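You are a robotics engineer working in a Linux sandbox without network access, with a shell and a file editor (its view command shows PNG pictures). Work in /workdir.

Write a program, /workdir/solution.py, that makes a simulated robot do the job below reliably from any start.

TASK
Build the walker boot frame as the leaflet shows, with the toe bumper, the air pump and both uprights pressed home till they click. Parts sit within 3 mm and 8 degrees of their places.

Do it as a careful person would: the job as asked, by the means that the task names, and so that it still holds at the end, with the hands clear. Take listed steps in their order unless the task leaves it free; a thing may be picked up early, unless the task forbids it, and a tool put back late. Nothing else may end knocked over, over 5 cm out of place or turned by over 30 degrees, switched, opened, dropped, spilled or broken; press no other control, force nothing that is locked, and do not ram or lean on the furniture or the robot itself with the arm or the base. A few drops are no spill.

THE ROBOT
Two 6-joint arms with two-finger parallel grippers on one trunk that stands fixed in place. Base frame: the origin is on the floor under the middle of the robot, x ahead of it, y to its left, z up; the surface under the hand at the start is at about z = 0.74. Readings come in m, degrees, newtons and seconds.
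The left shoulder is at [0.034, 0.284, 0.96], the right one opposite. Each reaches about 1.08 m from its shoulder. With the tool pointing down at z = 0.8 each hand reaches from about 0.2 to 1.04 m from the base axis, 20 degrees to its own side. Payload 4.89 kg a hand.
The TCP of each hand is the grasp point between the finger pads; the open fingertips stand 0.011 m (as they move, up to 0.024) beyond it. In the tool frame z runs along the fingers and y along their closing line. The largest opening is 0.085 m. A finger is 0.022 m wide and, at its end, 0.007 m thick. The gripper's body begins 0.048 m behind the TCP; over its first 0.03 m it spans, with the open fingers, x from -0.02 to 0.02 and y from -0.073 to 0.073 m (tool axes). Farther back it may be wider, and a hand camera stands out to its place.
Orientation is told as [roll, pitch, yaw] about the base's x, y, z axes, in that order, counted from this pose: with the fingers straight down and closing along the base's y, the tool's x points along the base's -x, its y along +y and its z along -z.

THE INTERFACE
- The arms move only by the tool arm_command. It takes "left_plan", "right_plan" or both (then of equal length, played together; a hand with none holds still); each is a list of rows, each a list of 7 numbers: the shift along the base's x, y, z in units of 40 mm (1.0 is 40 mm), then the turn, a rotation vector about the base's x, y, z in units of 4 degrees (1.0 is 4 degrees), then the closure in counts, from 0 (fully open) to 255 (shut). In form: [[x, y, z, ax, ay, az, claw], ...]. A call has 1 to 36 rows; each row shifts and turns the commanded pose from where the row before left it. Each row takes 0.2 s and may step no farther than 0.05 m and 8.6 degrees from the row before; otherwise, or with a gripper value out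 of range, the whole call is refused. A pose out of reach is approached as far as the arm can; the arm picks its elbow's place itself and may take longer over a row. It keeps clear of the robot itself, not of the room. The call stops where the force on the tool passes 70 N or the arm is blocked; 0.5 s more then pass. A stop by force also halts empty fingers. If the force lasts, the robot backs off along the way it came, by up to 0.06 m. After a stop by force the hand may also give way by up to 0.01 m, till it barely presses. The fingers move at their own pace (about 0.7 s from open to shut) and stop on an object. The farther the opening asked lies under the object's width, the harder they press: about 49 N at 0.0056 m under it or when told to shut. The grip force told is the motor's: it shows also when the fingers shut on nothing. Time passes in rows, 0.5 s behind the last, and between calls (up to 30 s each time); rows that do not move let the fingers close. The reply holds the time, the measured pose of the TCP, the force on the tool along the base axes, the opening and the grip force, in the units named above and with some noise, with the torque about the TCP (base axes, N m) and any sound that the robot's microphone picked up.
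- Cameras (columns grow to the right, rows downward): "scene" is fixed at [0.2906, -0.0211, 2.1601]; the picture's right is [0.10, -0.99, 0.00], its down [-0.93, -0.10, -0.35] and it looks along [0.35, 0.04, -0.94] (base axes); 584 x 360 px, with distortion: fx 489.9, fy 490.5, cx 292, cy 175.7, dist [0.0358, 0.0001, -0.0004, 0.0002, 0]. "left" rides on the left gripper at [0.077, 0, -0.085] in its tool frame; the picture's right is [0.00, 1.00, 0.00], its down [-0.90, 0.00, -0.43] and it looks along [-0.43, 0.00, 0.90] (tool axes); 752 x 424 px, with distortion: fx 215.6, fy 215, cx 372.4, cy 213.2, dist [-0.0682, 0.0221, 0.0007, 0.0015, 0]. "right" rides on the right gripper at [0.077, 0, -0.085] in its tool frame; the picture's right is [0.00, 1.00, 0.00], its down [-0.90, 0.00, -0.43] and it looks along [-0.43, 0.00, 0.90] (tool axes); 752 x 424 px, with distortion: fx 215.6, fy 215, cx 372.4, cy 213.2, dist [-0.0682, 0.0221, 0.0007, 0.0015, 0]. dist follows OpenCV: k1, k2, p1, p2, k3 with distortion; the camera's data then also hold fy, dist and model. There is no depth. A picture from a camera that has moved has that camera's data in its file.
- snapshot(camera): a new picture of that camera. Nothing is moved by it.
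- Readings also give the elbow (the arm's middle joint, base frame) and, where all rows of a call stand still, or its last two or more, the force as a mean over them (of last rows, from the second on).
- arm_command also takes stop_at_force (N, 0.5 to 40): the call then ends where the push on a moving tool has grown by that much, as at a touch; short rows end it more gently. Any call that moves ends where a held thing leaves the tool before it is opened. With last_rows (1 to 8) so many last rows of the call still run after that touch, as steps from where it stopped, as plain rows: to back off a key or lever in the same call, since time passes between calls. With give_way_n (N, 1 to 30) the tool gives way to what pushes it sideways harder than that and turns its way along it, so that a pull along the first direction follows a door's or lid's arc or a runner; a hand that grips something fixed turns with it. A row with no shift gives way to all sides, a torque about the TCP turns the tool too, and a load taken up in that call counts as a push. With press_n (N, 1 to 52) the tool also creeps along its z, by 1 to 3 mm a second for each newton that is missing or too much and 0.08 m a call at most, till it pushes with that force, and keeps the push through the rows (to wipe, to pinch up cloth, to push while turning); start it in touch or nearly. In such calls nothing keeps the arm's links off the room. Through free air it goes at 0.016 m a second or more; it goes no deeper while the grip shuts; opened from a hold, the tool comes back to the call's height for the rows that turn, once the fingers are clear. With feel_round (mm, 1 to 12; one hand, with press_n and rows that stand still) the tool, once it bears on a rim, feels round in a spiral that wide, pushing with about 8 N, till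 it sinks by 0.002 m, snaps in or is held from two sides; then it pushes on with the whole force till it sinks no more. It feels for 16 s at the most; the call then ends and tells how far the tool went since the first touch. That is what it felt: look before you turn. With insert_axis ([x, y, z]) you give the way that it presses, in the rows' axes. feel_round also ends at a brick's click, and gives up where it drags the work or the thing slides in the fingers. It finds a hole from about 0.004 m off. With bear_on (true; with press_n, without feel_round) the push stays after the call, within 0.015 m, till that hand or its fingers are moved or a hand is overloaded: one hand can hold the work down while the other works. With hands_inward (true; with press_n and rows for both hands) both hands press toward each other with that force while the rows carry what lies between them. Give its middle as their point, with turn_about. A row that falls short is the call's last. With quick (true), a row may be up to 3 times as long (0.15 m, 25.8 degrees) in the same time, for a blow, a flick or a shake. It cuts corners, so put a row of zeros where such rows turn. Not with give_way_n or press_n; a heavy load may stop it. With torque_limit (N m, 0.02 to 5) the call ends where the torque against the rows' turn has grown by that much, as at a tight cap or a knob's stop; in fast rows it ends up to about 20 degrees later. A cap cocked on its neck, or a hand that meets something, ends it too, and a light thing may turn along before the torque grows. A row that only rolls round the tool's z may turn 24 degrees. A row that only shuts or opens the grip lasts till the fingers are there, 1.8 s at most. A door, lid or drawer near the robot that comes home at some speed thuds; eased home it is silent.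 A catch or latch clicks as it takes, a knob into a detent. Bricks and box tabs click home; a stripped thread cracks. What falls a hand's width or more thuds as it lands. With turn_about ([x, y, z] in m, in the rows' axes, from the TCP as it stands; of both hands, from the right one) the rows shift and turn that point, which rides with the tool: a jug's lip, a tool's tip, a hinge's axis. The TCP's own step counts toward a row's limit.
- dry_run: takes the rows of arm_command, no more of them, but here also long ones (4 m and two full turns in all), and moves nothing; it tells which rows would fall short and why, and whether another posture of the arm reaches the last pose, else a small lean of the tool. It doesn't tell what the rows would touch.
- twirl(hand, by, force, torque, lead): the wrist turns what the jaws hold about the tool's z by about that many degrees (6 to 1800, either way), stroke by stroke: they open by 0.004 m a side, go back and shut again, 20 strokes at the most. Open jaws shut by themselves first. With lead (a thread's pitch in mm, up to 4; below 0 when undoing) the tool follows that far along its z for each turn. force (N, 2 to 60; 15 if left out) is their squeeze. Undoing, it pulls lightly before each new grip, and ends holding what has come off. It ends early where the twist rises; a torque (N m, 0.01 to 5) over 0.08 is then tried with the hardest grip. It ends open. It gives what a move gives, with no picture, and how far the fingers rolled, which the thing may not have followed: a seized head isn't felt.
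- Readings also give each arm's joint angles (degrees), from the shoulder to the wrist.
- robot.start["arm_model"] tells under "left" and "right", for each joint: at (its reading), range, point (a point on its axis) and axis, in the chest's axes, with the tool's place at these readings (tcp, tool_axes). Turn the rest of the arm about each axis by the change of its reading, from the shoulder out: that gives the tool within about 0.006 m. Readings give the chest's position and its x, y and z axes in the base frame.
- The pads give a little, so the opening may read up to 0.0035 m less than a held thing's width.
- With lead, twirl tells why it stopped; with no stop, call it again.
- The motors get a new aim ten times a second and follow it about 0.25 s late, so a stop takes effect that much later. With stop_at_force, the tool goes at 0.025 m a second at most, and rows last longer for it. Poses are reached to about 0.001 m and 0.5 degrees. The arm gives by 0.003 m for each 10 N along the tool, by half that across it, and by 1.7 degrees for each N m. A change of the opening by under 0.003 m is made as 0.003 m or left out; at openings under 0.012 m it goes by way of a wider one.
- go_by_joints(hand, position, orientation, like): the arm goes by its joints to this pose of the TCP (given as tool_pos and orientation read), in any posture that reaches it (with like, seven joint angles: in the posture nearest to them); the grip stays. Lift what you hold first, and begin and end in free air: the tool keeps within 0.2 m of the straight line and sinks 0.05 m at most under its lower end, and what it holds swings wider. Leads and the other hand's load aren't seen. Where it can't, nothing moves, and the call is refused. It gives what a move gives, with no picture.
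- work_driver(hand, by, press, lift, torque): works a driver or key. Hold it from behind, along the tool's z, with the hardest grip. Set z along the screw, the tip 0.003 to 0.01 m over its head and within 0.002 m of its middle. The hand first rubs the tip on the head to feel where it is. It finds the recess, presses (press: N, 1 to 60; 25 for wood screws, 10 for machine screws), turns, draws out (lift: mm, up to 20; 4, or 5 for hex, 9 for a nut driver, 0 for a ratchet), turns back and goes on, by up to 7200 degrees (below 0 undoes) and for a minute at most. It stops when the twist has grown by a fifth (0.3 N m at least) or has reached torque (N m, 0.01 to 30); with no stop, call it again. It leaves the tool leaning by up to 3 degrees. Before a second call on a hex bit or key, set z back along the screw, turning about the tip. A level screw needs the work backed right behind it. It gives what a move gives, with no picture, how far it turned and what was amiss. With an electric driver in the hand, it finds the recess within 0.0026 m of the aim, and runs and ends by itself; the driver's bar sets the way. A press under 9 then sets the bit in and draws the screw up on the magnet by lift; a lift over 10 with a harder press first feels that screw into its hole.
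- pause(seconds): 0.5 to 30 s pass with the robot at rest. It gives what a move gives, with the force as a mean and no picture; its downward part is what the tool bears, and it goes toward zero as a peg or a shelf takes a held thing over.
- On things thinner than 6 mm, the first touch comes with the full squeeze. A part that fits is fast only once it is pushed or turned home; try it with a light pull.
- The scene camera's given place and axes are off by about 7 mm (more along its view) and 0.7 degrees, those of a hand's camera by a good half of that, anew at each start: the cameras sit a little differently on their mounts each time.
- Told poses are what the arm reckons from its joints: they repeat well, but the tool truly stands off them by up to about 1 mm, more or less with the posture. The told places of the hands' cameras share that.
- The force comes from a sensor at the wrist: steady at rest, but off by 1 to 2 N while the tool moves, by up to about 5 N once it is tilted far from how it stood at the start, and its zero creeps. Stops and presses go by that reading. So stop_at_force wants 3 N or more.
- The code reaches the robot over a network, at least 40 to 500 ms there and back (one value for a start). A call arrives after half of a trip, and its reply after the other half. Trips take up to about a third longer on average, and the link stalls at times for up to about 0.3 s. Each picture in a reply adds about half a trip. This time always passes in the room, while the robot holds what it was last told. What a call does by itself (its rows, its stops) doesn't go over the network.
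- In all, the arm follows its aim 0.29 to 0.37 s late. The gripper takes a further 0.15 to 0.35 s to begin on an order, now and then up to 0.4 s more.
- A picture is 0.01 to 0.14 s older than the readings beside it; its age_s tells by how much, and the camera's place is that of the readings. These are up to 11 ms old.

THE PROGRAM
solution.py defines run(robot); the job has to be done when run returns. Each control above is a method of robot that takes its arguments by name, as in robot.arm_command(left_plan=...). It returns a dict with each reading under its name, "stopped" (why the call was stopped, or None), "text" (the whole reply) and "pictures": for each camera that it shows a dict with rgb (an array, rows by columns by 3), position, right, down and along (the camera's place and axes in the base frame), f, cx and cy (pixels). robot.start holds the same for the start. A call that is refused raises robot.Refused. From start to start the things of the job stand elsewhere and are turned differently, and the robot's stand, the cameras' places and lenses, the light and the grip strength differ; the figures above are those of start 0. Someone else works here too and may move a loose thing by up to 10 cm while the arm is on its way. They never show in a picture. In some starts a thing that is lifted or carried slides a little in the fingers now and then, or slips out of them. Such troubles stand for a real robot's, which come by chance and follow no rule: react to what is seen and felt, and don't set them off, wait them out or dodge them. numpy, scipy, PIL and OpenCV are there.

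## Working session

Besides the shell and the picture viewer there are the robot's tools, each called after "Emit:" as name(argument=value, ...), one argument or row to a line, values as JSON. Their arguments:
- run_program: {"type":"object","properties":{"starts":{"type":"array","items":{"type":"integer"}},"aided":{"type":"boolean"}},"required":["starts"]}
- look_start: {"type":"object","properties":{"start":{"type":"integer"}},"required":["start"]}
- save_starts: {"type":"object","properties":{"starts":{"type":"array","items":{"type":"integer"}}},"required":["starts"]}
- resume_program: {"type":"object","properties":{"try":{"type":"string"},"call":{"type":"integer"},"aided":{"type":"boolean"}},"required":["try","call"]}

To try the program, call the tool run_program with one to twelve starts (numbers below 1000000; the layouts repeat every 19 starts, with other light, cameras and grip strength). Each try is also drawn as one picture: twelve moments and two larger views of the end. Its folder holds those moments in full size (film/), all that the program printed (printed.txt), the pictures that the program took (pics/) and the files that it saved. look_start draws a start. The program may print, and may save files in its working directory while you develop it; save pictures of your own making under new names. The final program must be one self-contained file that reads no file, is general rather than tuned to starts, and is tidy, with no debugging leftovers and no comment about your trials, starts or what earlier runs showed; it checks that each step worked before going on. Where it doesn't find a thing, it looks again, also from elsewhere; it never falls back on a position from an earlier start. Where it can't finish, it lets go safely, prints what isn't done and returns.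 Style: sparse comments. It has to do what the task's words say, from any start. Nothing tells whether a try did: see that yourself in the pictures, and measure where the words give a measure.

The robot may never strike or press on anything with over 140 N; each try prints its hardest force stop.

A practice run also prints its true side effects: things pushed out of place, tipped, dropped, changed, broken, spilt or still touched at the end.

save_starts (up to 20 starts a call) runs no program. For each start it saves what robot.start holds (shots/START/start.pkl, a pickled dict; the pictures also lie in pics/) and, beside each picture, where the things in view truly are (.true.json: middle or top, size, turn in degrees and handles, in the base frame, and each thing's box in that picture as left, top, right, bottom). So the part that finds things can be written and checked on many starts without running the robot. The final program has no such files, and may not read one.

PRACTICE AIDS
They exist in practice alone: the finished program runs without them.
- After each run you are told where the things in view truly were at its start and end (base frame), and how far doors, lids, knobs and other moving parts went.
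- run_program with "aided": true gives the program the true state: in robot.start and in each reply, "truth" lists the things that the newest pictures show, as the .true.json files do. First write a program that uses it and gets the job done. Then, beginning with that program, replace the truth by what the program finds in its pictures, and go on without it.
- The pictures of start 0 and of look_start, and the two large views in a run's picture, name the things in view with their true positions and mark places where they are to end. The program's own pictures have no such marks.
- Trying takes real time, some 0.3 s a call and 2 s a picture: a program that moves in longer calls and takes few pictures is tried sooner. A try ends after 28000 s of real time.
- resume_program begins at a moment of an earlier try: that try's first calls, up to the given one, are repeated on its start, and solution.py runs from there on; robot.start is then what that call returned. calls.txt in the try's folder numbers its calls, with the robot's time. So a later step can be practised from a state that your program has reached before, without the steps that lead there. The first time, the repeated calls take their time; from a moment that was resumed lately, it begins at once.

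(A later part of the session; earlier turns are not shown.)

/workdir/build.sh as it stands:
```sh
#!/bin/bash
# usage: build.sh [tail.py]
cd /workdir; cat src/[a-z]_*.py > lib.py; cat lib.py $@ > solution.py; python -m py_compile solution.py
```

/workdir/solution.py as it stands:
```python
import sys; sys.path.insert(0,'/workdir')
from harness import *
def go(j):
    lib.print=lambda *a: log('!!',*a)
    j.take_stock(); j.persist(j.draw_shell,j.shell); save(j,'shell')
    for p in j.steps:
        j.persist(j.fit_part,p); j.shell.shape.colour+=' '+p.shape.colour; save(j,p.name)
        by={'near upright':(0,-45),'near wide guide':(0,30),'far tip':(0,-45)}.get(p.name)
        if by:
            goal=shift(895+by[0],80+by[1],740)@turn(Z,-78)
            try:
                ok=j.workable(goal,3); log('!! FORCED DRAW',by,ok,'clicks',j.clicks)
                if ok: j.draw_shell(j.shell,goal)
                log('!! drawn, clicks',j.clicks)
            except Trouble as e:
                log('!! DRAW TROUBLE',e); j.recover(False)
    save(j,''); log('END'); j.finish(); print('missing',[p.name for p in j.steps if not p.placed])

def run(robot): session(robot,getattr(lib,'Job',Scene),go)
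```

View /workdir/runs/054_start1073/film/05_911s.png

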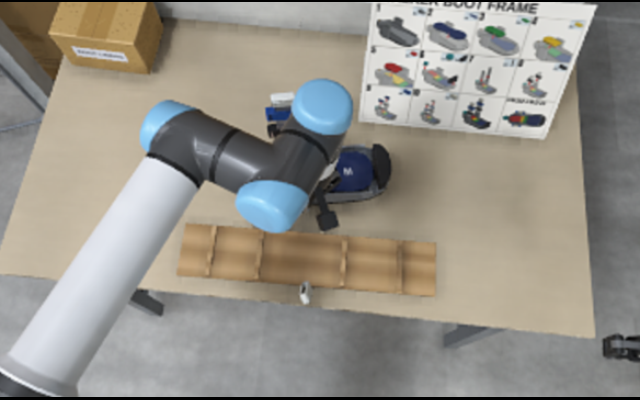

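```bash
cd /workdir && cat src/h_job.py
```

```text
# ---------------------------------------------------------------- the work

AT_SEAT = (1.5, 1.5, 0.4, 0.1, 0.1, 0.4)


class Job(Handler):

    def workable(self, pose, margin):
        """Whether every step could be done with the shell at this pose."""
        actual, todo = self.shell.pose, [part for part in self.steps if not part.placed]
        self.shell.pose = pose
        try:
            for part in todo:
                options = self.fitting_holds(part)
                if not options or part in self.uprights and not self.way_to_take(part, part.home, options, margin):
                    return False
                arm, hold = options[0]
                if part.steady_at and self.steadying_pose(arm, part, pose @ part.seat @ hold.tool) is None:
                    return False
                part.placed = True
            return True
        finally:
            self.shell.pose = actual
            for part in todo:
                part.placed = False

    def shell_place(self, shunned=()):
        """A pose for the shell in which the arms reach all its seats, and to which the way is free."""
        shell, others = self.shell, self.boxes(self.shell, *self.fitted())
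        start = shell.settled()
        offsets = itertools.product(range(-20, 21, 10), range(-90, 91, 15), (0, 4, -4))
        poses = [shift(895 + x, 80 + y, TABLE) @ turn(Z, -78 + yaw)
                 for x, y, yaw in sorted(offsets, key=lambda by: norm(np.multiply(by, (1, 0.5, 3))))]
        poses.sort(key=lambda pose: -gap(pose @ shell.shape.boxes, self.boxes_of(shunned)) // 10)
        for (margin, brush), pose in itertools.product(((8, 0), (4, 0), (3, 30)), poses):
            rooms = [gap(stepped(start, share * stride(start, pose)) @ shell.shape.boxes, others)
                     for share in np.linspace(0, 1, 7)]
            if rooms[-1] > margin and min(rooms) + brush > min(margin, rooms[0] - 1) and self.workable(pose, margin):
                return pose
        raise Trouble("there is no place for the shell")

    def shell_hold(self, goal):
        """A grip on the near socket with which the left arm can draw the shell to the goal."""
        shell = self.shell
        holds = [Hold(tips_over(SOCKET_X, -SOCKET_Y, 73, 180, lean), 18.9, spare=10) for lean in (0, 15)]
        holds += [Hold(tips_over(SOCKET_X, -SOCKET_Y, 64, -90, lean), 58, spare=8) for lean in (45, 35)]
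        for hold in holds:
            path = [pose @ hold.tool @ shift(z=z) for pose in (shell.pose, goal) for z in (0, -60)]
            if all(self.left.solve(shift(8) @ tool) is not None for tool in path) \
                    and all(gap(tool @ gripper_boxes(hold.open), self.boxes(shell)) > 3 for tool in path[:2]):
                return hold
        raise Trouble("the shell cannot be taken hold of")

    def draw_shell(self, shell, goal=None):
        """Draws the shell to where the arms can work on it."""
        arm, goal = self.left, self.shell_place() if goal is None else goal
        if max(np.divide(apart(shell.pose, goal), (5, 2))) < 1:
            return
        hold = self.shell_hold(goal)
        self.pick(arm, shell, hold, shell.pose)
        arm.step(3 * Z)
        arm.move(shift(z=3) @ goal @ inv(shell.grip), pace=12)
        arm.step(-3 * Z)
        self.release(arm, hold.open)
        arm.step(-60 * arm.tool[:3, 2])
        if arm.tool[2, 2] < -0.9:
            self.refit(shell, [self.look(arm)], LOOSELY)
        else:
            self.check_shell()
        if not self.workable(shell.pose, 2.5):
            raise Trouble("the shell has not come to its place")

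    def make_room(self, part):
        """The shell, too, can be drawn away from a part that has fallen beside it."""
        if super().make_room(part):
            return True
        shell, boxes = self.shell, part.pose @ part.shape.boxes
        room = gap(boxes, shell.pose @ shell.shape.boxes)
        if room > 40 or gap(boxes, np.array(ROOM[:1])) > 3:
            return False
        try:
            goal = self.shell_place([part])
            self.shell_hold(goal)
        except Trouble:
            return False
        if gap(boxes, goal @ shell.shape.boxes) < room + 12:
            return False
        self.draw_shell(shell, goal)
        self.focus = part
        self.search(part, part.middle)
        return True

    def touch(self, arm, pose, opening=0, rise=25):
        arm.claw = counts(opening)
        self.travel(arm, shift(z=rise) @ pose)
        arm.tare()
        arm.move(shift(z=-6) @ pose, stop_at_force=4)

    def steadying_pose(self, arm, part, tool):
        """Where the other hand can hold the shell down while this one works at the given pose."""
        helper, (*point, end) = self.other(arm), part.steady_at
        busy = np.concatenate([arm.body(arm.solve(shift(z=z) @ tool), 55) for z in (0, part.entry + 30)])
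        for lean, side in itertools.product((0, 10, 20, 30, 40), (0, 30) if end else (0, -30, -60, -90)):
            pose = self.shell.pose @ Hold(tips_over(*point, end + side, lean), 0).tool
            joints = helper.solve(pose)
            if joints is not None and helper.solve(shift(z=25) @ pose) is not None:
                body = helper.body(joints, 0)
                if gap(body, busy) > 15 and gap(shift(z=4) @ body, self.boxes(part)) > 1:
                    return pose
        return None

    def steady(self, arm, part):
        """The other hand comes to rest on the shell, so that this does not rock while the part is pressed in."""
        tool = self.shell.pose @ part.seated_tool
        reached = all(arm.solve(shift(z=z) @ tool) is not None for z in (0, part.entry + 30))
        pose = self.steadying_pose(arm, part, tool) if reached else None
        if pose is None:
            raise Trouble("no hand can hold the shell down")
        self.touch(self.other(arm), pose)
        self.other(arm).bear(12)

    def post(self, part):
        return self.uprights[int(part.seat[1, 3] < 0)]

    def fit_post(self, part, view, spread):
        """How the upright under the part stands off its reckoned pose, as a fit."""
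        post = self.post(part)
        stand = self.where(post)
        blockers = np.concatenate([self.boxes(post), *self.carried()])
        return adjust(Fit(post.shape, stand, spread, blockers, stand @ shift(x=200)), [view])

    def hover(self, part, height):
        return shift(z=part.entry + height) @ self.shell.pose @ part.seated_tool

    def choose_slant(self, arm, part):
        """Foam that droops in the fingers is left as slanted as the arm's reach needs it."""
        for angle in (0, -2, -4, -6, -8) if part in self.foams else ():
            part.slant = shift(15) @ turn(Y, angle) @ shift(-15)
            if arm.solve(self.hover(part, 36)) is not None:
                return

    def aim(self, arm, part):
        """Hovers over the seat and measures it and the held part in the same pictures. Returns the seat's pose."""
        views = []
        for height in (32, 13 if part in self.sleeves else 7):
            arm.move(self.hover(part, height), stop_at_force=8)
            views.append(self.look(arm))
            if not self.check_grip(arm, views[-1]) or max(np.divide(apart(inv(part.grip), part.hold.tool), 15)) > 1:
                raise Trouble(f"the {part.name} sits badly in the fingers")
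            self.refit(self.shell, views, AT_SEAT, self.shell.pose @ shift(*part.seat[:3, 3]), 0.28)
        seat = self.shell.pose @ part.seat
        if part in self.sleeves:
            self.aim_from_aside(arm, part)
            fit = self.fit_post(part, views[-1], (0.1, 0.1, 0.7, 0.03, 0.2, 0.03))
            seat = fit.pose @ inv(fit.first) @ seat
        return seat

    def aim_from_aside(self, arm, part):
        """The holding hand sees an upright edge on; the other one sees how the part stands along its width."""
        top, facing = carry(self.where(self.post(part)), 215 * X), heading(-self.shell.pose[:3, 1])
        stances = [(facing + side, lean) for side in (20, 35, 5) for lean in (35, 25, 45)]
        view = self.look_at(self.other(arm), top, [240], stances)
        if view is None:
            return
        view.fingers = np.concatenate([view.tool @ finger_boxes(self.other(arm).opening),
                                       arm.tool @ finger_boxes(arm.opening)])
        post = self.fit_post(part, view, (2, 2, 1, 0.03, 0.03, 0.4))
        seen = post.pose @ inv(post.first) @ arm.tool
        fit = follow(Fit(part.shape, seen @ part.grip, (2, 0.05, 2, 0.03, 1, 0.03), self.boxes(), seen), view)
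        if min(post.support, fit.support) > 0.5:
            part.grip = inv(seen) @ fit.pose

    def slide_in(self, arm, part, seat):
        """Lowers the held part to its seat. Returns the height over the seat at which it stops."""
        shell, depth = seat @ inv(part.seat), 6 if part in self.sleeves else 3.5

        def tool(offset, z):
            return shell @ shift(*offset, z) @ part.seated_tool

        def place():
            return (arm.tool[:3, 3] - tool((0, 0), 0)[:3, 3]) @ shell[:3, :3]

        def go(offset, z):
            arm.move(tool(offset, z), stop_at_force=8 if part.clicks else 3.5)
            if not self.holding(arm):
                raise Trouble(f"the {part.name} is not in the fingers")

        def feel_past(level, play, doubt):
            """Where the part catches on an edge, tries the likeliest offset that is not yet ruled out."""
            offsets = grid([[-3, -3], [3.05, 3.05]], 0.1, 0)[..., :2]
            chance = np.exp(-norm(offsets / doubt, axis=2))
            for _ in range(16):
                odds = cv2.GaussianBlur(chance, (0, 0), 3)
                offset = offsets[np.unravel_index(odds.argmax(), odds.shape)]
                go(offset, level + 3)
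                go(offset, level - depth - 5.5)
                if place()[2] < level - depth:
                    return offset
                if place()[2] > level + 4.5:
                    break
                chance[(abs(offsets - place()[:2]) < play).all(2)] *= 0.07
            raise Trouble(f"the {part.name} does not go on")

        arm.tare()
        offset = feel_past(part.entry, part.play, 0.8)
        if part.shoulder:
            offset = feel_past(part.shoulder, (0.45, 9), (0.7, 0.01))
        go(offset, -3)
        for _ in range(2):
            if part in self.sleeves and place()[2] > 3:
                go(offset, -3)
        return place()[2]

    def press_home(self, arm, due, helper=None):
        """Presses harder and harder until the clicks are as many as are due. Says whether they came."""
        for _ in range(16):
            if self.clicks >= due or arm.force[2] > 54:
                break
            if helper:
                helper.bear(np.clip(arm.force[2] + 10, 28, 50))
            arm.lean_on(arm.force[2] + 10)
        arm.bear(0)
        return self.clicks >= due

    def press_upright(self, post):
        """Presses on an upright's top until a click is heard. Any sideways push would undo that."""
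        top = carry(self.where(post), (215 + 4 * self.sleeves[self.uprights.index(post) - 2].placed) * X)
        poses = [Hold(tips_over(*top, heading(-self.shell.pose[:3, 1]), lean), 0).tool for lean in (0, 10, 20, 30)]
        for pose, arm in itertools.product(poses, self.arms):
            if all(arm.solve(shift(z=z) @ pose) is not None for z in (0, 30)):
                self.park(self.other(arm))
                self.touch(arm, pose)
                before = self.clicks
                for _ in range(10):
                    if self.clicks <= before and arm.force[2] < 42:
                        arm.step(-4 * Z)
                arm.step((25 + 0.6 * arm.force[2]) * Z, 8)
                return

    def secure(self, part):
        """Presses the uprights home again, the one nearest to the part first, for as long as a click is missing."""
        posts = [post for post in self.uprights if post.placed]
        posts.sort(key=lambda post: post is not self.post(part))
        for post in posts[:1] + posts * 2:
            if self.clicks < self.clicks_due():
                self.press_upright(post)
        if self.clicks < self.clicks_due():
            print("A part has come out of its catch, and no click was heard when it was pressed again.")
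        self.clicks = self.clicks_due()

    def pat_down(self, arm, part):
        """Presses foam down on both sides of the pegs."""
        pose = self.where(part) @ Hold(tips_over(15, 0, part.shape.size[2], 180, 7), 18).tool
        self.touch(arm, pose, 18, part.entry + 10)
        arm.bear(7)
        arm.step(45 * Z)

    def seated(self, part, views, within=3.2):
        seat, blockers = self.shell.pose @ part.seat, self.boxes(part)
        fit = adjust(Fit(part.shape, seat, (0.7, 0.7, 3, 0.7, 1.5, 1), blockers), views)
        coloured = part in self.uprights or max(view.tinge(part.shape, fit.pose, blockers) for view in views) > 0
        return coloured and fit.support > 0.45 and norm(fit.change[:3]) < within and norm(fit.change[3:6]) < 5

    def fit_part(self, part):
        arm = self.fetch(part)
        helper = self.other(arm) if part.steady_at else None
        self.choose_slant(arm, part)
        self.travel(arm, self.hover(part, 32))
        if helper:
            self.steady(arm, part)
        seat, due = self.aim(arm, part), self.clicks_due(part)
        try:
            height = self.slide_in(arm, part, seat)
            if height > (5 if part in self.sleeves else 18) or part.clicks and not self.press_home(arm, due, helper):
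                raise Trouble(f"the {part.name} does not go home")
        except Trouble:
            arm.step((self.hover(part, 5)[2, 3] - arm.tool[2, 3]) * Z, 20)
            raise
        self.release(arm, part.hold.width + 4 if part in self.foams else part.hold.open)
        part.placed = True
        arm.step(-45 * arm.tool[:3, 2])
        if helper:
            helper.step(50 * Z)
        if part in self.foams and not self.seated(part, [self.look(arm)], 2):
            self.pat_down(arm, part)
        elif part in self.foams or part.clicks:
            return
        if not self.seated(part, [self.look(arm)]):
            part.placed = False
            raise Trouble(f"the {part.name} is not in its seat")

    def clicks_due(self, *parts):
        return sum(part.clicks for part in {*self.fitted(), *parts})

    def check_shell(self):
        """Follows the shell if it has been moved, looking from well above its uprights."""
        shell, arm = self.shell, self.nearest_arm(self.shell.middle)
        views = [self.look_at(arm, shell.middle, [400], [(side, lean) for lean in (0, 10, 20, 30)])
                 for side in (190, 120)]
        try:
            self.refit(shell, list(filter(None, views)) or [self.look(arm)], LOOSELY)
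        except Trouble:
            self.locate(shell, shell.middle)

    def recover(self, again):
        """Lifts the hands clear and finds out how things stand. A part that fails 'again' in one grip is taken anew."""
        part, before = self.focus, self.shell.pose
        for arm in self.arms:
            if not self.parked(arm):
                arm.step(30 * Z)
        holder = next((arm for arm in self.arms if arm.held), None)
        kept = holder and self.holding(holder, self.look(holder))
        if kept and not again:
            return
        if kept:
            self.lay_aside(holder)
        elif holder:
            self.release(holder, part.hold.open)
        lost = part is not self.shell and not part.placed
        if lost and part.pose is not None:
            part.last_seen, part.pose = part.middle, None
        self.check_shell()
        if lost:
            self.retrieve(part)
        if part is not self.shell and max(np.divide(apart(before, self.shell.pose), (10, 4))) > 1 \
                and not self.workable(self.shell.pose, 2.5):
            self.draw_shell(self.shell)

    def retrieve(self, part):
        """Finds a part that was lost from sight. It may have fallen into its seat."""
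        seat = self.shell.pose @ part.seat
        middle = carry(seat, part.shape.middle)
        if norm((part.last_seen - middle)[:2]) < 40 and part is next(step for step in self.steps if not step.placed):
            views = self.look_around(self.nearest_arm(middle), part, middle)
            if views and self.seated(part, views):
                part.pose = part.rest = seat
                part.placed = not part.clicks or self.clicks >= self.clicks_due(part)
                return
        self.search(part, part.last_seen)

    def persist(self, step, part):
        self.focus, failed = part, []
        for attempt in range(14):
            try:
                if attempt:
                    self.recover(failed[-2:] == [self.picks] * 2)
                if not part.placed:
                    step(part)
                self.secure(part)
                return
            except Trouble as trouble:
                print(f"Trouble: {trouble}.")
                failed.append(self.picks)
                if failed[-5:] == [self.picks] * 5:
                    break
        raise Trouble(f"the {part.name} could not be put in its place")

    def build(self):
        self.take_stock()
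        self.persist(self.draw_shell, self.shell)
        for part in self.steps:
            self.persist(self.fit_part, part)
            self.shell.shape.colour += " " + part.shape.colour

    def finish(self):
        """Puts down what is still held and takes the hands away."""
        for arm in sorted(self.arms, key=lambda arm: not arm.held):
            try:
                if arm.held:
                    self.lay_aside(arm)
                self.park(arm)
            except Trouble:
                if arm.held:
                    arm.step((TABLE + 20 - arm.tool[2, 3]) * Z, stop_at_force=4)
                    self.release(arm, arm.held.hold.open)
                arm.step(80 * Z)


def run(robot):
    job = Job(robot)
    try:
        job.build()
    except Trouble as trouble:
        print(f"Stopped: {trouble}.")
    job.finish()
    missing = [part.name for part in job.steps if not part.placed]
    print(f"Not fitted: {', '.join(missing)}." if missing else "The walker boot frame is built.")
```

```bash
cd /workdir && ./build.sh && cmp solution.py solution_v9_untested.py && awk 'length>120' solution.py | wc -l && head -30 solution.py && rm -rf src_v9 && cp -r src src_v9
```

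```text
0
"""Builds the walker boot frame in the leaflet's order. Lengths are in mm, angles in degrees."""
import functools
import itertools

import cv2
import numpy as np
from scipy.spatial.transform import Rotation

TABLE = 740.0
X, Y, Z = np.eye(3)
inv = np.linalg.inv
norm = np.linalg.norm


class Trouble(Exception):
    """A step did not work."""


# ---------------------------------------------------------------- geometry

def unit(v):
    return v / (norm(v, axis=-1, keepdims=True) + 1e-12)


def frame(axes=np.eye(3), origin=(0, 0, 0)):
    pose = np.eye(4)
    pose[:3, :3], pose[:3, 3] = axes, origin
    return pose
```

Emit:
run_program(
  starts=[1076,1077,1078,1079,1080,1081,1082,1083,1084,1085],
)

```text
start 1076: the program ran to its end; ended at 892 s after 468 calls; force stops 0; side effects: none; picture: runs/055_start1076/film.png
truly, at the start (base frame, m): boot shell middle [0.937, 0.058, 0.787], turned -95.0 degrees; foam insole middle [0.719, -0.097, 0.762], turned -90.0 degrees; green heel wedge middle [0.788, 0.461, 0.744], turned -98.0 degrees; yellow heel wedge middle [0.896, 0.475, 0.744], turned -87.0 degrees; red heel wedge middle [0.682, 0.438, 0.744], turned -71.0 degrees; wide strap guide middle [0.706, -0.288, 0.754], turned -105.0 degrees; narrow strap guide middle [0.813, -0.238, 0.754], turned -97.0 degrees; upright tip middle [0.998, -0.167, 0.752], turned -115.0 degrees; wide strap guide middle [0.767, -0.292, 0.754], turned -86.0 degrees; narrow strap guide middle [0.863, -0.285, 0.754], turned -98.0 degrees; upright tip middle [0.962, -0.34, 0.752], turned -83.0 degrees; toe bumper middle [0.845, -0.147, 0.758], turned -87.0 degrees; air pump middle [0.905, 0.326, 0.757], turned -96.0 degrees; boot upright middle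 [0.683, 0.184, 0.761], turned 0.0 degrees; boot upright middle [0.759, 0.184, 0.761], turned 0.0 degrees; boot parts board middle [0.72, 0.036, 0.749], turned -90.0 degrees
truly, at the end (base frame, m): boot shell middle [0.896, 0.083, 0.787], turned -77.0 degrees; foam insole middle [0.897, 0.077, 0.776], turned -77.0 degrees; green heel wedge middle [0.886, 0.125, 0.784], turned -78.0 degrees; yellow heel wedge middle [0.883, 0.138, 0.793], turned -78.0 degrees; red heel wedge middle [0.88, 0.151, 0.802], turned -78.0 degrees; wide strap guide middle [0.827, 0.115, 0.884], turned -77.0 degrees; narrow strap guide middle [0.945, 0.142, 0.949], turned 102.0 degrees; upright tip middle [0.827, 0.114, 0.996], turned 103.0 degrees; wide strap guide middle [0.946, 0.142, 0.884], turned -77.0 degrees; narrow strap guide middle [0.826, 0.115, 0.949], turned 103.0 degrees; upright tip middle [0.945, 0.142, 0.996], turned 103.0 degrees; toe bumper middle [0.929, -0.061, 0.79], turned -78.0 degrees; air pump middle [0.864, 0.226, 0.817], turned -173.0 degrees; boot upright middle [0.826, 0.115, 0.893], turned -77.0 degrees; boot upright middle [0.945, 0.142, 0.892], turned -77.0 degrees
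The walker boot frame is built.

start 1077: the program ran to its end; ended at 809 s after 509 calls; force stops 0; side effects: none; picture: runs/055_start1077/film.png
truly, at the start (base frame, m): boot shell middle [0.871, 0.034, 0.787], turned -92.0 degrees; foam insole middle [0.706, -0.09, 0.762], turned -91.0 degrees; green heel wedge middle [0.799, 0.454, 0.744], turned -104.0 degrees; yellow heel wedge middle [1.021, 0.315, 0.744], turned -66.0 degrees; red heel wedge middle [0.686, 0.412, 0.744], turned -112.0 degrees; wide strap guide middle [0.706, -0.293, 0.754], turned -94.0 degrees; narrow strap guide middle [0.831, -0.299, 0.754], turned -88.0 degrees; upright tip middle [0.94, -0.265, 0.752], turned -90.0 degrees; wide strap guide middle [0.749, -0.329, 0.754], turned -85.0 degrees; narrow strap guide middle [0.891, -0.262, 0.754], turned -112.0 degrees; upright tip middle [0.934, -0.343, 0.752], turned -108.0 degrees; toe bumper middle [0.869, -0.177, 0.758], turned -94.0 degrees; air pump middle [1.015, 0.161, 0.757], turned -93.0 degrees; boot upright middle [0.674, 0.191, 0.761], turned -1.0 degrees; boot upright middle [0.75, 0.19, 0.761], turned -1.0 degrees; boot parts board middle [0.709, 0.043, 0.749], turned -91.0 degrees
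truly, at the end (base frame, m): boot shell middle [0.895, 0.081, 0.787], turned -78.0 degrees; foam insole middle [0.896, 0.075, 0.776], turned -78.0 degrees; green heel wedge middle [0.885, 0.124, 0.784], turned -78.0 degrees; yellow heel wedge middle [0.883, 0.137, 0.793], turned -78.0 degrees; red heel wedge middle [0.88, 0.15, 0.802], turned -78.0 degrees; wide strap guide middle [0.826, 0.114, 0.884], turned -78.0 degrees; narrow strap guide middle [0.826, 0.114, 0.949], turned 103.0 degrees; upright tip middle [0.826, 0.113, 0.996], turned -78.0 degrees; wide strap guide middle [0.945, 0.14, 0.884], turned -77.0 degrees; narrow strap guide middle [0.945, 0.14, 0.949], turned 102.0 degrees; upright tip middle [0.945, 0.139, 0.996], turned 102.0 degrees; toe bumper middle [0.926, -0.063, 0.79], turned -77.0 degrees; air pump middle [0.864, 0.224, 0.817], turned -97.0 degrees; boot upright middle [0.826, 0.114, 0.892], turned -78.0 degrees; boot upright middle [0.945, 0.14, 0.893], turned -78.0 degrees
The walker boot frame is built.

start 1078: the program ran to its end; ended at 1062 s after 550 calls; force stops 0; side effects: none; picture: runs/055_start1078/film.png
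truly, at the start (base frame, m): boot shell middle [0.932, 0.047, 0.787], turned -82.0 degrees; foam insole middle [0.72, -0.071, 0.762], turned -86.0 degrees; green heel wedge middle [0.787, 0.434, 0.744], turned -80.0 degrees; yellow heel wedge middle [0.928, 0.328, 0.744], turned -78.0 degrees; red heel wedge middle [0.692, 0.463, 0.744], turned -87.0 degrees; wide strap guide middle [0.695, -0.348, 0.754], turned -99.0 degrees; narrow strap guide middle [0.791, -0.275, 0.754], turned -85.0 degrees; upright tip middle [0.851, -0.311, 0.752], turned -89.0 degrees; wide strap guide middle [0.748, -0.268, 0.754], turned -90.0 degrees; narrow strap guide middle [0.983, -0.345, 0.754], turned -100.0 degrees; upright tip middle [0.952, -0.266, 0.752], turned -125.0 degrees; toe bumper middle [0.904, -0.174, 0.758], turned -82.0 degrees; air pump middle [0.839, 0.29, 0.757], turned -103.0 degrees; boot upright middle [0.664, 0.206, 0.761], turned 4.0 degrees; boot upright middle [0.74, 0.211, 0.761], turned 4.0 degrees; boot parts board middle [0.711, 0.061, 0.749], turned -86.0 degrees
truly, at the end (base frame, m): boot shell middle [0.895, 0.081, 0.787], turned -78.0 degrees; foam insole middle [0.896, 0.074, 0.776], turned -78.0 degrees; green heel wedge middle [0.886, 0.124, 0.784], turned -78.0 degrees; yellow heel wedge middle [0.883, 0.137, 0.793], turned -78.0 degrees; red heel wedge middle [0.881, 0.15, 0.802], turned -78.0 degrees; wide strap guide middle [0.826, 0.113, 0.884], turned -78.0 degrees; narrow strap guide middle [0.944, 0.14, 0.949], turned 102.0 degrees; upright tip middle [0.945, 0.139, 0.996], turned 102.0 degrees; wide strap guide middle [0.945, 0.14, 0.884], turned -78.0 degrees; narrow strap guide middle [0.826, 0.114, 0.949], turned 102.0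 degrees; upright tip middle [0.826, 0.113, 0.996], turned 102.0 degrees; toe bumper middle [0.926, -0.063, 0.79], turned -78.0 degrees; air pump middle [0.864, 0.224, 0.817], turned 88.0 degrees; boot upright middle [0.826, 0.114, 0.893], turned -78.0 degrees; boot upright middle [0.945, 0.139, 0.893], turned -78.0 degrees
Trouble: the left arm was stopped: stopped in row 5 (left hand): the held thing left the tool; the commanded pose is now the measured one.
Trouble: the left arm was stopped: stopped in row 14 (left hand): the held thing left the tool; the commanded pose is now the measured one.
The walker boot frame is built.

start 1079: the program ran to its end; ended at 811 s after 506 calls; force stops 0; side effects: none; picture: runs/055_start1079/film.png
truly, at the start (base frame, m): boot shell middle [0.927, 0.085, 0.787], turned -84.0 degrees; foam insole middle [0.735, -0.102, 0.762], turned -84.0 degrees; green heel wedge middle [0.787, 0.417, 0.744], turned -80.0 degrees; yellow heel wedge middle [0.909, 0.411, 0.744], turned -101.0 degrees; red heel wedge middle [0.694, 0.456, 0.744], turned -98.0 degrees; wide strap guide middle [0.691, -0.329, 0.754], turned -106.0 degrees; narrow strap guide middle [0.809, -0.305, 0.754], turned -103.0 degrees; upright tip middle [0.996, -0.21, 0.752], turned -103.0 degrees; wide strap guide middle [0.748, -0.356, 0.754], turned -78.0 degrees; narrow strap guide middle [0.864, -0.331, 0.754], turned -82.0 degrees; upright tip middle [0.929, -0.297, 0.752], turned -127.0 degrees; toe bumper middle [0.917, -0.184, 0.758], turned -93.0 degrees; air pump middle [0.966, 0.297, 0.757], turned -86.0 degrees; boot upright middle [0.669, 0.173, 0.761], turned 6.0 degrees; boot upright middle [0.744, 0.181, 0.761],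 turned 6.0 degrees; boot parts board middle [0.721, 0.03, 0.749], turned -84.0 degrees
truly, at the end (base frame, m): boot shell middle [0.894, 0.079, 0.787], turned -78.0 degrees; foam insole middle [0.895, 0.072, 0.776], turned -78.0 degrees; green heel wedge middle [0.885, 0.122, 0.784], turned -78.0 degrees; yellow heel wedge middle [0.883, 0.135, 0.793], turned -78.0 degrees; red heel wedge middle [0.88, 0.148, 0.802], turned -78.0 degrees; wide strap guide middle [0.944, 0.136, 0.884], turned -78.0 degrees; narrow strap guide middle [0.825, 0.112, 0.949], turned 102.0 degrees; upright tip middle [0.826, 0.111, 0.996], turned -78.0 degrees; wide strap guide middle [0.825, 0.111, 0.884], turned -78.0 degrees; narrow strap guide middle [0.944, 0.136, 0.949], turned -78.0 degrees; upright tip middle [0.945, 0.136, 0.996], turned 102.0 degrees; toe bumper middle [0.924, -0.066, 0.79], turned -78.0 degrees; air pump middle [0.864, 0.222, 0.817], turned -165.0 degrees; boot upright middle [0.825, 0.112, 0.893], turned -78.0 degrees; boot upright middle [0.944, 0.137, 0.893], turned -78.0 degrees
Trouble: the right arm was stopped: stopped in row 7 (right hand): the held thing left the tool; the commanded pose is now the measured one.
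The walker boot frame is built.

start 1080: the program ran to its end; ended at 911 s after 485 calls; force stops 0; side effects: none; picture: runs/055_start1080/film.png
truly, at the start (base frame, m): boot shell middle [0.938, 0.084, 0.787], turned -92.0 degrees; foam insole middle [0.736, -0.114, 0.762], turned -91.0 degrees; green heel wedge middle [0.8, 0.406, 0.744], turned -73.0 degrees; yellow heel wedge middle [0.975, 0.44, 0.744], turned -110.0 degrees; red heel wedge middle [0.691, 0.468, 0.744], turned -93.0 degrees; wide strap guide middle [0.675, -0.343, 0.754], turned -86.0 degrees; narrow strap guide middle [0.81, -0.32, 0.754], turned -64.0 degrees; upright tip middle [0.944, -0.226, 0.752], turned -79.0 degrees; wide strap guide middle [0.654, -0.241, 0.754], turned -87.0 degrees; narrow strap guide middle [0.861, -0.35, 0.754], turned -83.0 degrees; upright tip middle [0.854, -0.247, 0.752], turned -73.0 degrees; toe bumper middle [0.87, -0.149, 0.758], turned -121.0 degrees; air pump middle [0.906, 0.301, 0.757], turned -71.0 degrees; boot upright middle [0.702, 0.167, 0.761], turned -1.0 degrees; boot upright middle [0.778, 0.166, 0.761], turned -1.0 degrees; boot parts board middle [0.738, 0.019, 0.749], turned -91.0 degrees
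truly, at the end (base frame, m): boot shell middle [0.904, 0.081, 0.787], turned -79.0 degrees; foam insole middle [0.905, 0.074, 0.776], turned -79.0 degrees; green heel wedge middle [0.895, 0.124, 0.784], turned -79.0 degrees; yellow heel wedge middle [0.893, 0.137, 0.793], turned -79.0 degrees; red heel wedge middle [0.89, 0.149, 0.802], turned -79.0 degrees; wide strap guide middle [0.955, 0.139, 0.884], turned -78.0 degrees; narrow strap guide middle [0.836, 0.114, 0.949], turned -79.0 degrees; upright tip middle [0.836, 0.114, 0.996], turned -78.0 degrees; wide strap guide middle [0.835, 0.115, 0.884], turned -78.0 degrees; narrow strap guide middle [0.955, 0.139, 0.949], turned 102.0 degrees; upright tip middle [0.955, 0.138, 0.996], turned 101.0 degrees; toe bumper middle [0.934, -0.064, 0.79], turned -79.0 degrees; air pump middle [0.875, 0.224, 0.817], turned 179.0 degrees; boot upright middle [0.835, 0.114, 0.893], turned -78.0 degrees; boot upright middle [0.955, 0.139, 0.893], turned -78.0 degrees
Trouble: the insole is not in the fingers.
The walker boot frame is built.

start 1081: the program ran to its end; ended at 904 s after 511 calls; force stops 0; side effects: none; picture: runs/055_start1081/film.png
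truly, at the start (base frame, m): boot shell middle [0.925, 0.034, 0.787], turned -94.0 degrees; foam insole middle [0.729, -0.084, 0.762], turned -86.0 degrees; green heel wedge middle [0.784, 0.439, 0.744], turned -96.0 degrees; yellow heel wedge middle [0.937, 0.461, 0.744], turned -125.0 degrees; red heel wedge middle [0.688, 0.436, 0.744], turned -104.0 degrees; wide strap guide middle [0.715, -0.351, 0.754], turned -86.0 degrees; narrow strap guide middle [0.827, -0.258, 0.754], turned -104.0 degrees; upright tip middle [1.017, -0.269, 0.752], turned -75.0 degrees; wide strap guide middle [0.756, -0.347, 0.754], turned -79.0 degrees; narrow strap guide middle [0.88, -0.315, 0.754], turned -102.0 degrees; upright tip middle [0.974, -0.363, 0.752], turned -101.0 degrees; toe bumper middle [0.925, -0.177, 0.758], turned -98.0 degrees; air pump middle [0.862, 0.296, 0.757], turned -78.0 degrees; boot upright middle [0.671, 0.193, 0.761], turned 4.0 degrees; boot upright middle [0.747, 0.198, 0.761], turned 4.0 degrees; boot parts board middle [0.72, 0.048, 0.749], turned -86.0 degrees
truly, at the end (base frame, m): boot shell middle [0.895, 0.08, 0.787], turned -78.0 degrees; foam insole middle [0.897, 0.074, 0.776], turned -78.0 degrees; green heel wedge middle [0.886, 0.123, 0.784], turned -78.0 degrees; yellow heel wedge middle [0.883, 0.137, 0.793], turned -79.0 degrees; red heel wedge middle [0.881, 0.15, 0.802], turned -79.0 degrees; wide strap guide middle [0.945, 0.138, 0.884], turned -78.0 degrees; narrow strap guide middle [0.946, 0.138, 0.949], turned 102.0 degrees; upright tip middle [0.826, 0.112, 0.996], turned -78.0 degrees; wide strap guide middle [0.826, 0.113, 0.884], turned -77.0 degrees; narrow strap guide middle [0.826, 0.113, 0.949], turned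 102.0 degrees; upright tip middle [0.945, 0.138, 0.996], turned 102.0 degrees; toe bumper middle [0.926, -0.064, 0.79], turned -78.0 degrees; air pump middle [0.865, 0.223, 0.817], turned 129.0 degrees; boot upright middle [0.945, 0.138, 0.892], turned -78.0 degrees; boot upright middle [0.826, 0.113, 0.892], turned -78.0 degrees
Trouble: the left arm was stopped: stopped in row 9 (left hand): the held thing left the tool; the commanded pose is now the measured one.
The walker boot frame is built.

start 1082: the program ran to its end; ended at 909 s after 552 calls; force stops 0; side effects: none; picture: runs/055_start1082/film.png
truly, at the start (base frame, m): boot shell middle [0.863, 0.067, 0.787], turned -89.0 degrees; foam insole middle [0.705, -0.075, 0.762], turned -89.0 degrees; green heel wedge middle [0.82, 0.439, 0.744], turned -90.0 degrees; yellow heel wedge middle [0.936, 0.333, 0.744], turned -58.0 degrees; red heel wedge middle [0.711, 0.42, 0.744], turned -70.0 degrees; wide strap guide middle [0.695, -0.318, 0.754], turned -96.0 degrees; narrow strap guide middle [0.82, -0.346, 0.754], turned -100.0 degrees; upright tip middle [0.933, -0.273, 0.752], turned -65.0 degrees; wide strap guide middle [0.773, -0.327, 0.754], turned -85.0 degrees; narrow strap guide middle [0.885, -0.342, 0.754], turned -100.0 degrees; upright tip middle [0.943, -0.394, 0.752], turned -109.0 degrees; toe bumper middle [0.839, -0.219, 0.758], turned -120.0 degrees; air pump middle [1.036, 0.307, 0.757], turned -60.0 degrees; boot upright middle [0.662, 0.205, 0.761], turned 1.0 degrees; boot upright middle [0.738, 0.206, 0.761], turned 1.0 degrees; boot parts board middle [0.702, 0.058, 0.749], turned -89.0 degrees
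truly, at the end (base frame, m): boot shell middle [0.896, 0.08, 0.787], turned -78.0 degrees; foam insole middle [0.897, 0.073, 0.776], turned -78.0 degrees; green heel wedge middle [0.887, 0.123, 0.784], turned -78.0 degrees; yellow heel wedge middle [0.884, 0.136, 0.793], turned -78.0 degrees; red heel wedge middle [0.881, 0.149, 0.802], turned -78.0 degrees; wide strap guide middle [0.946, 0.138, 0.884], turned -78.0 degrees; narrow strap guide middle [0.826, 0.113, 0.949], turned 102.0 degrees; upright tip middle [0.827, 0.112, 0.996], turned 102.0 degrees; wide strap guide middle [0.826, 0.112, 0.884], turned -78.0 degrees; narrow strap guide middle [0.946, 0.138, 0.949], turned 102.0 degrees; upright tip middle [0.946, 0.138, 0.996], turned -78.0 degrees; toe bumper middle [0.927, -0.064, 0.79], turned -79.0 degrees; air pump middle [0.866, 0.223, 0.817], turned -140.0 degrees; boot upright middle [0.827, 0.113, 0.892], turned -78.0 degrees; boot upright middle [0.946, 0.138, 0.892], turned -78.0 degrees
Trouble: the red wedge is not where it was.
Trouble: the near upright is not in the fingers.
Trouble: the left arm was stopped: stopped in row 4 (left hand): the held thing left the tool; the commanded pose is now the measured one.
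The walker boot frame is built.

start 1083: the program ran to its end; ended at 825 s after 495 calls; force stops 0; side effects: none; picture: runs/055_start1083/film.png
truly, at the start (base frame, m): boot shell middle [0.902, 0.089, 0.787], turned -94.0 degrees; foam insole middle [0.726, -0.091, 0.762], turned -91.0 degrees; green heel wedge middle [0.802, 0.469, 0.744], turned -98.0 degrees; yellow heel wedge middle [0.906, 0.406, 0.744], turned -115.0 degrees; red heel wedge middle [0.688, 0.439, 0.744], turned -67.0 degrees; wide strap guide middle [0.683, -0.346, 0.754], turned -108.0 degrees; narrow strap guide middle [0.793, -0.314, 0.754], turned -74.0 degrees; upright tip middle [0.961, -0.21, 0.752], turned -101.0 degrees; wide strap guide middle [0.74, -0.333, 0.754], turned -92.0 degrees; narrow strap guide middle [0.852, -0.345, 0.754], turned -102.0 degrees; upright tip middle [0.932, -0.364, 0.752], turned -125.0 degrees; toe bumper middle [0.884, -0.169, 0.758], turned -96.0 degrees; air pump middle [1.047, 0.268, 0.757], turned -98.0 degrees; boot upright middle [0.695, 0.19, 0.761], turned -1.0 degrees; boot upright middle [0.771, 0.188, 0.761], turned -1.0 degrees; boot parts board middle [0.73, 0.042, 0.749], turned -91.0 degrees
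truly, at the end (base frame, m): boot shell middle [0.896, 0.081, 0.787], turned -77.0 degrees; foam insole middle [0.897, 0.074, 0.776], turned -78.0 degrees; green heel wedge middle [0.886, 0.123, 0.784], turned -78.0 degrees; yellow heel wedge middle [0.883, 0.136, 0.793], turned -78.0 degrees; red heel wedge middle [0.881, 0.149, 0.802], turned -78.0 degrees; wide strap guide middle [0.826, 0.113, 0.884], turned -77.0 degrees; narrow strap guide middle [0.945, 0.139, 0.949], turned -77.0 degrees; upright tip middle [0.826, 0.112, 0.996], turned -77.0 degrees; wide strap guide middle [0.945, 0.139, 0.884], turned -77.0 degrees; narrow strap guide middle [0.825, 0.112, 0.949], turned -77.0 degrees; upright tip middle [0.945, 0.139, 0.996], turned -77.0 degrees; toe bumper middle [0.928, -0.063, 0.79], turned -77.0 degrees; air pump middle [0.864, 0.224, 0.817], turned -177.0 degrees; boot upright middle [0.826, 0.113, 0.893], turned -77.0 degrees; boot upright middle [0.945, 0.139, 0.893], turned -77.0 degrees
The walker boot frame is built.

start 1084: the program ran to its end; ended at 830 s after 490 calls; force stops 0; side effects: none; picture: runs/055_start1084/film.png
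truly, at the start (base frame, m): boot shell middle [0.904, 0.036, 0.787], turned -102.0 degrees; foam insole middle [0.712, -0.116, 0.762], turned -89.0 degrees; green heel wedge middle [0.793, 0.421, 0.744], turned -76.0 degrees; yellow heel wedge middle [0.921, 0.417, 0.744], turned -128.0 degrees; red heel wedge middle [0.687, 0.454, 0.744], turned -79.0 degrees; wide strap guide middle [0.665, -0.336, 0.754], turned -104.0 degrees; narrow strap guide middle [0.82, -0.289, 0.754], turned -81.0 degrees; upright tip middle [0.993, -0.251, 0.752], turned -121.0 degrees; wide strap guide middle [0.732, -0.34, 0.754], turned -104.0 degrees; narrow strap guide middle [0.882, -0.294, 0.754], turned -113.0 degrees; upright tip middle [0.907, -0.377, 0.752], turned -119.0 degrees; toe bumper middle [0.872, -0.177, 0.758], turned -99.0 degrees; air pump middle [0.819, 0.281, 0.757], turned -112.0 degrees; boot upright middle [0.67, 0.164, 0.761], turned 1.0 degrees; boot upright middle [0.746, 0.165, 0.761], turned 1.0 degrees; boot parts board middle [0.71, 0.017, 0.749], turned -89.0 degrees
truly, at the end (base frame, m): boot shell middle [0.895, 0.079, 0.787], turned -78.0 degrees; foam insole middle [0.896, 0.072, 0.776], turned -78.0 degrees; green heel wedge middle [0.885, 0.121, 0.784], turned -78.0 degrees; yellow heel wedge middle [0.883, 0.134, 0.793], turned -78.0 degrees; red heel wedge middle [0.88, 0.147, 0.802], turned -78.0 degrees; wide strap guide middle [0.825, 0.111, 0.884], turned -78.0 degrees; narrow strap guide middle [0.944, 0.137, 0.949], turned 102.0 degrees; upright tip middle [0.826, 0.111, 0.996], turned 103.0 degrees; wide strap guide middle [0.945, 0.137, 0.884], turned 102.0 degrees; narrow strap guide middle [0.825, 0.111, 0.949], turned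 102.0 degrees; upright tip middle [0.944, 0.137, 0.996], turned 103.0 degrees; toe bumper middle [0.926, -0.065, 0.79], turned -77.0 degrees; air pump middle [0.863, 0.222, 0.817], turned 169.0 degrees; boot upright middle [0.944, 0.137, 0.893], turned -78.0 degrees; boot upright middle [0.825, 0.111, 0.892], turned -78.0 degrees
The walker boot frame is built.

start 1085: the program ran to its end; ended at 881 s after 473 calls; force stops 0; side effects: none; picture: runs/055_start1085/film.png
truly, at the start (base frame, m): boot shell middle [0.888, 0.07, 0.787], turned -85.0 degrees; foam insole middle [0.719, -0.108, 0.762], turned -91.0 degrees; green heel wedge middle [0.804, 0.437, 0.744], turned -89.0 degrees; yellow heel wedge middle [1.026, 0.404, 0.744], turned -54.0 degrees; red heel wedge middle [0.681, 0.468, 0.744], turned -101.0 degrees; wide strap guide middle [0.712, -0.363, 0.754], turned -82.0 degrees; narrow strap guide middle [0.828, -0.346, 0.754], turned -85.0 degrees; upright tip middle [0.985, -0.232, 0.752], turned -55.0 degrees; wide strap guide middle [0.773, -0.295, 0.754], turned -95.0 degrees; narrow strap guide middle [0.898, -0.355, 0.754], turned -96.0 degrees; upright tip middle [0.988, -0.314, 0.752], turned -103.0 degrees; toe bumper middle [0.887, -0.138, 0.758], turned -84.0 degrees; air pump middle [0.958, 0.3, 0.757], turned -100.0 degrees; boot upright middle [0.685, 0.173, 0.761], turned -1.0 degrees; boot upright middle [0.761, 0.172, 0.761], turned -1.0 degrees; boot parts board middle [0.721, 0.025, 0.749], turned -91.0 degrees
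truly, at the end (base frame, m): boot shell middle [0.895, 0.08, 0.787], turned -78.0 degrees; foam insole middle [0.896, 0.074, 0.776], turned -78.0 degrees; green heel wedge middle [0.886, 0.122, 0.784], turned -78.0 degrees; yellow heel wedge middle [0.883, 0.136, 0.793], turned -78.0 degrees; red heel wedge middle [0.88, 0.148, 0.802], turned -79.0 degrees; wide strap guide middle [0.945, 0.138, 0.884], turned -78.0 degrees; narrow strap guide middle [0.945, 0.138, 0.949], turned 102.0 degrees; upright tip middle [0.945, 0.138, 0.996], turned 102.0 degrees; wide strap guide middle [0.826, 0.113, 0.884], turned -77.0 degrees; narrow strap guide middle [0.826, 0.113, 0.949], turned 102.0 degrees; upright tip middle [0.826, 0.112, 0.996], turned 102.0 degrees; toe bumper middle [0.926, -0.064, 0.79], turned -78.0 degrees; air pump middle [0.864, 0.223, 0.817], turned -179.0 degrees; boot upright middle [0.826, 0.113, 0.893], turned -78.0 degrees; boot upright middle [0.945, 0.138, 0.893], turned -77.0 degrees
The walker boot frame is built.
```

```bash
cd /workdir && head -3 e051.txt && cat chk.py && ls runs/055_start1076 && cat runs/055_start1082/printed.txt && cmp solution.py runs/055_start1076/solution.py && echo same
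```

```text
1066: 895 80 787 -78;896 74 776 -78;885 123 784 -78;883 136 793 -78;880 149 802 -78;944 139 884 -78;944 139 949 103;944 138 996 103;826 112 884 -77;825 112 949 103;825 113 996 102;926 -64 790 -79;863 223 817 0;825 112 893 -78;944 139 893 -77
1067: 904 80 787 -78;905 74 776 -79;895 123 784 -78;893 136 793 -79;890 149 802 -79;835 113 884 -79;955 137 949 102;955 137 996 102;955 137 884 102;835 112 949 -79;835 113 996 102;934 -65 790 -79;875 223 817 0;955 138 893 -79;835 113 893 -78
1068: 895 79 787 -79;895 72 776 -80;886 122 784 -80;884 135 793 -80;881 149 802 -79;945 136 884 101;826 113 949 101;946 136 996 101;826 113 884 -79;945 137 949 -79;825 113 996 101;922 -66 790 -79;867 223 817 0;826 113 893 -79;946 136 893 -79
"""End states (mm; order: shell insole green yellow red wide narrow tip wide narrow tip bumper pump upright upright)."""
import sys,numpy as np
from lib import *
import pickle
class R: start=pickle.load(open('shots/0/start.pkl','rb'))
j=Job(R); seat={p.name:carry(p.seat,p.shape.middle) for p in j.steps}
names='insole green yellow red wide narrow tip wide narrow tip bumper pump upright upright'.split()
for line in open(sys.argv[1]):
    n,rest=line.split(':'); V=np.array([v.split() for v in rest.split(';')],float); S=V[0]
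    d=V[11,:2]-V[12,:2]; yaw=heading(d); T=inv(shift(S[0],S[1],740)@turn(Z,yaw)); out=[]; used=set()
    for k,v in zip(names,V[1:]):
        c=carry(T,v[:3]); name=min((m for m in seat if k in m),key=lambda m:norm(seat[m]-c)); used.add(name)
        e=c-seat[name]; a=0 if k=='pump' else (v[3]-yaw+90)%180-90 if k in('wide','narrow','tip','upright') else v[3]-yaw
        out.append((norm(e),abs(a),name,e))
    w=max(out,key=lambda o:o[0]); print(n,len(used),'seats; worst %.1f mm'%w[0],w[2],w[3].round(1),'worst turn %.1f'%max(o[1] for o in out))
calls.txt
film
film.png
pics
printed.txt
solution.py
Trouble: the red wedge is not where it was.
Trouble: the near upright is not in the fingers.
Trouble: the left arm was stopped: stopped in row 4 (left hand): the held thing left the tool; the commanded pose is now the measured one.
The walker boot frame is built.
same
```

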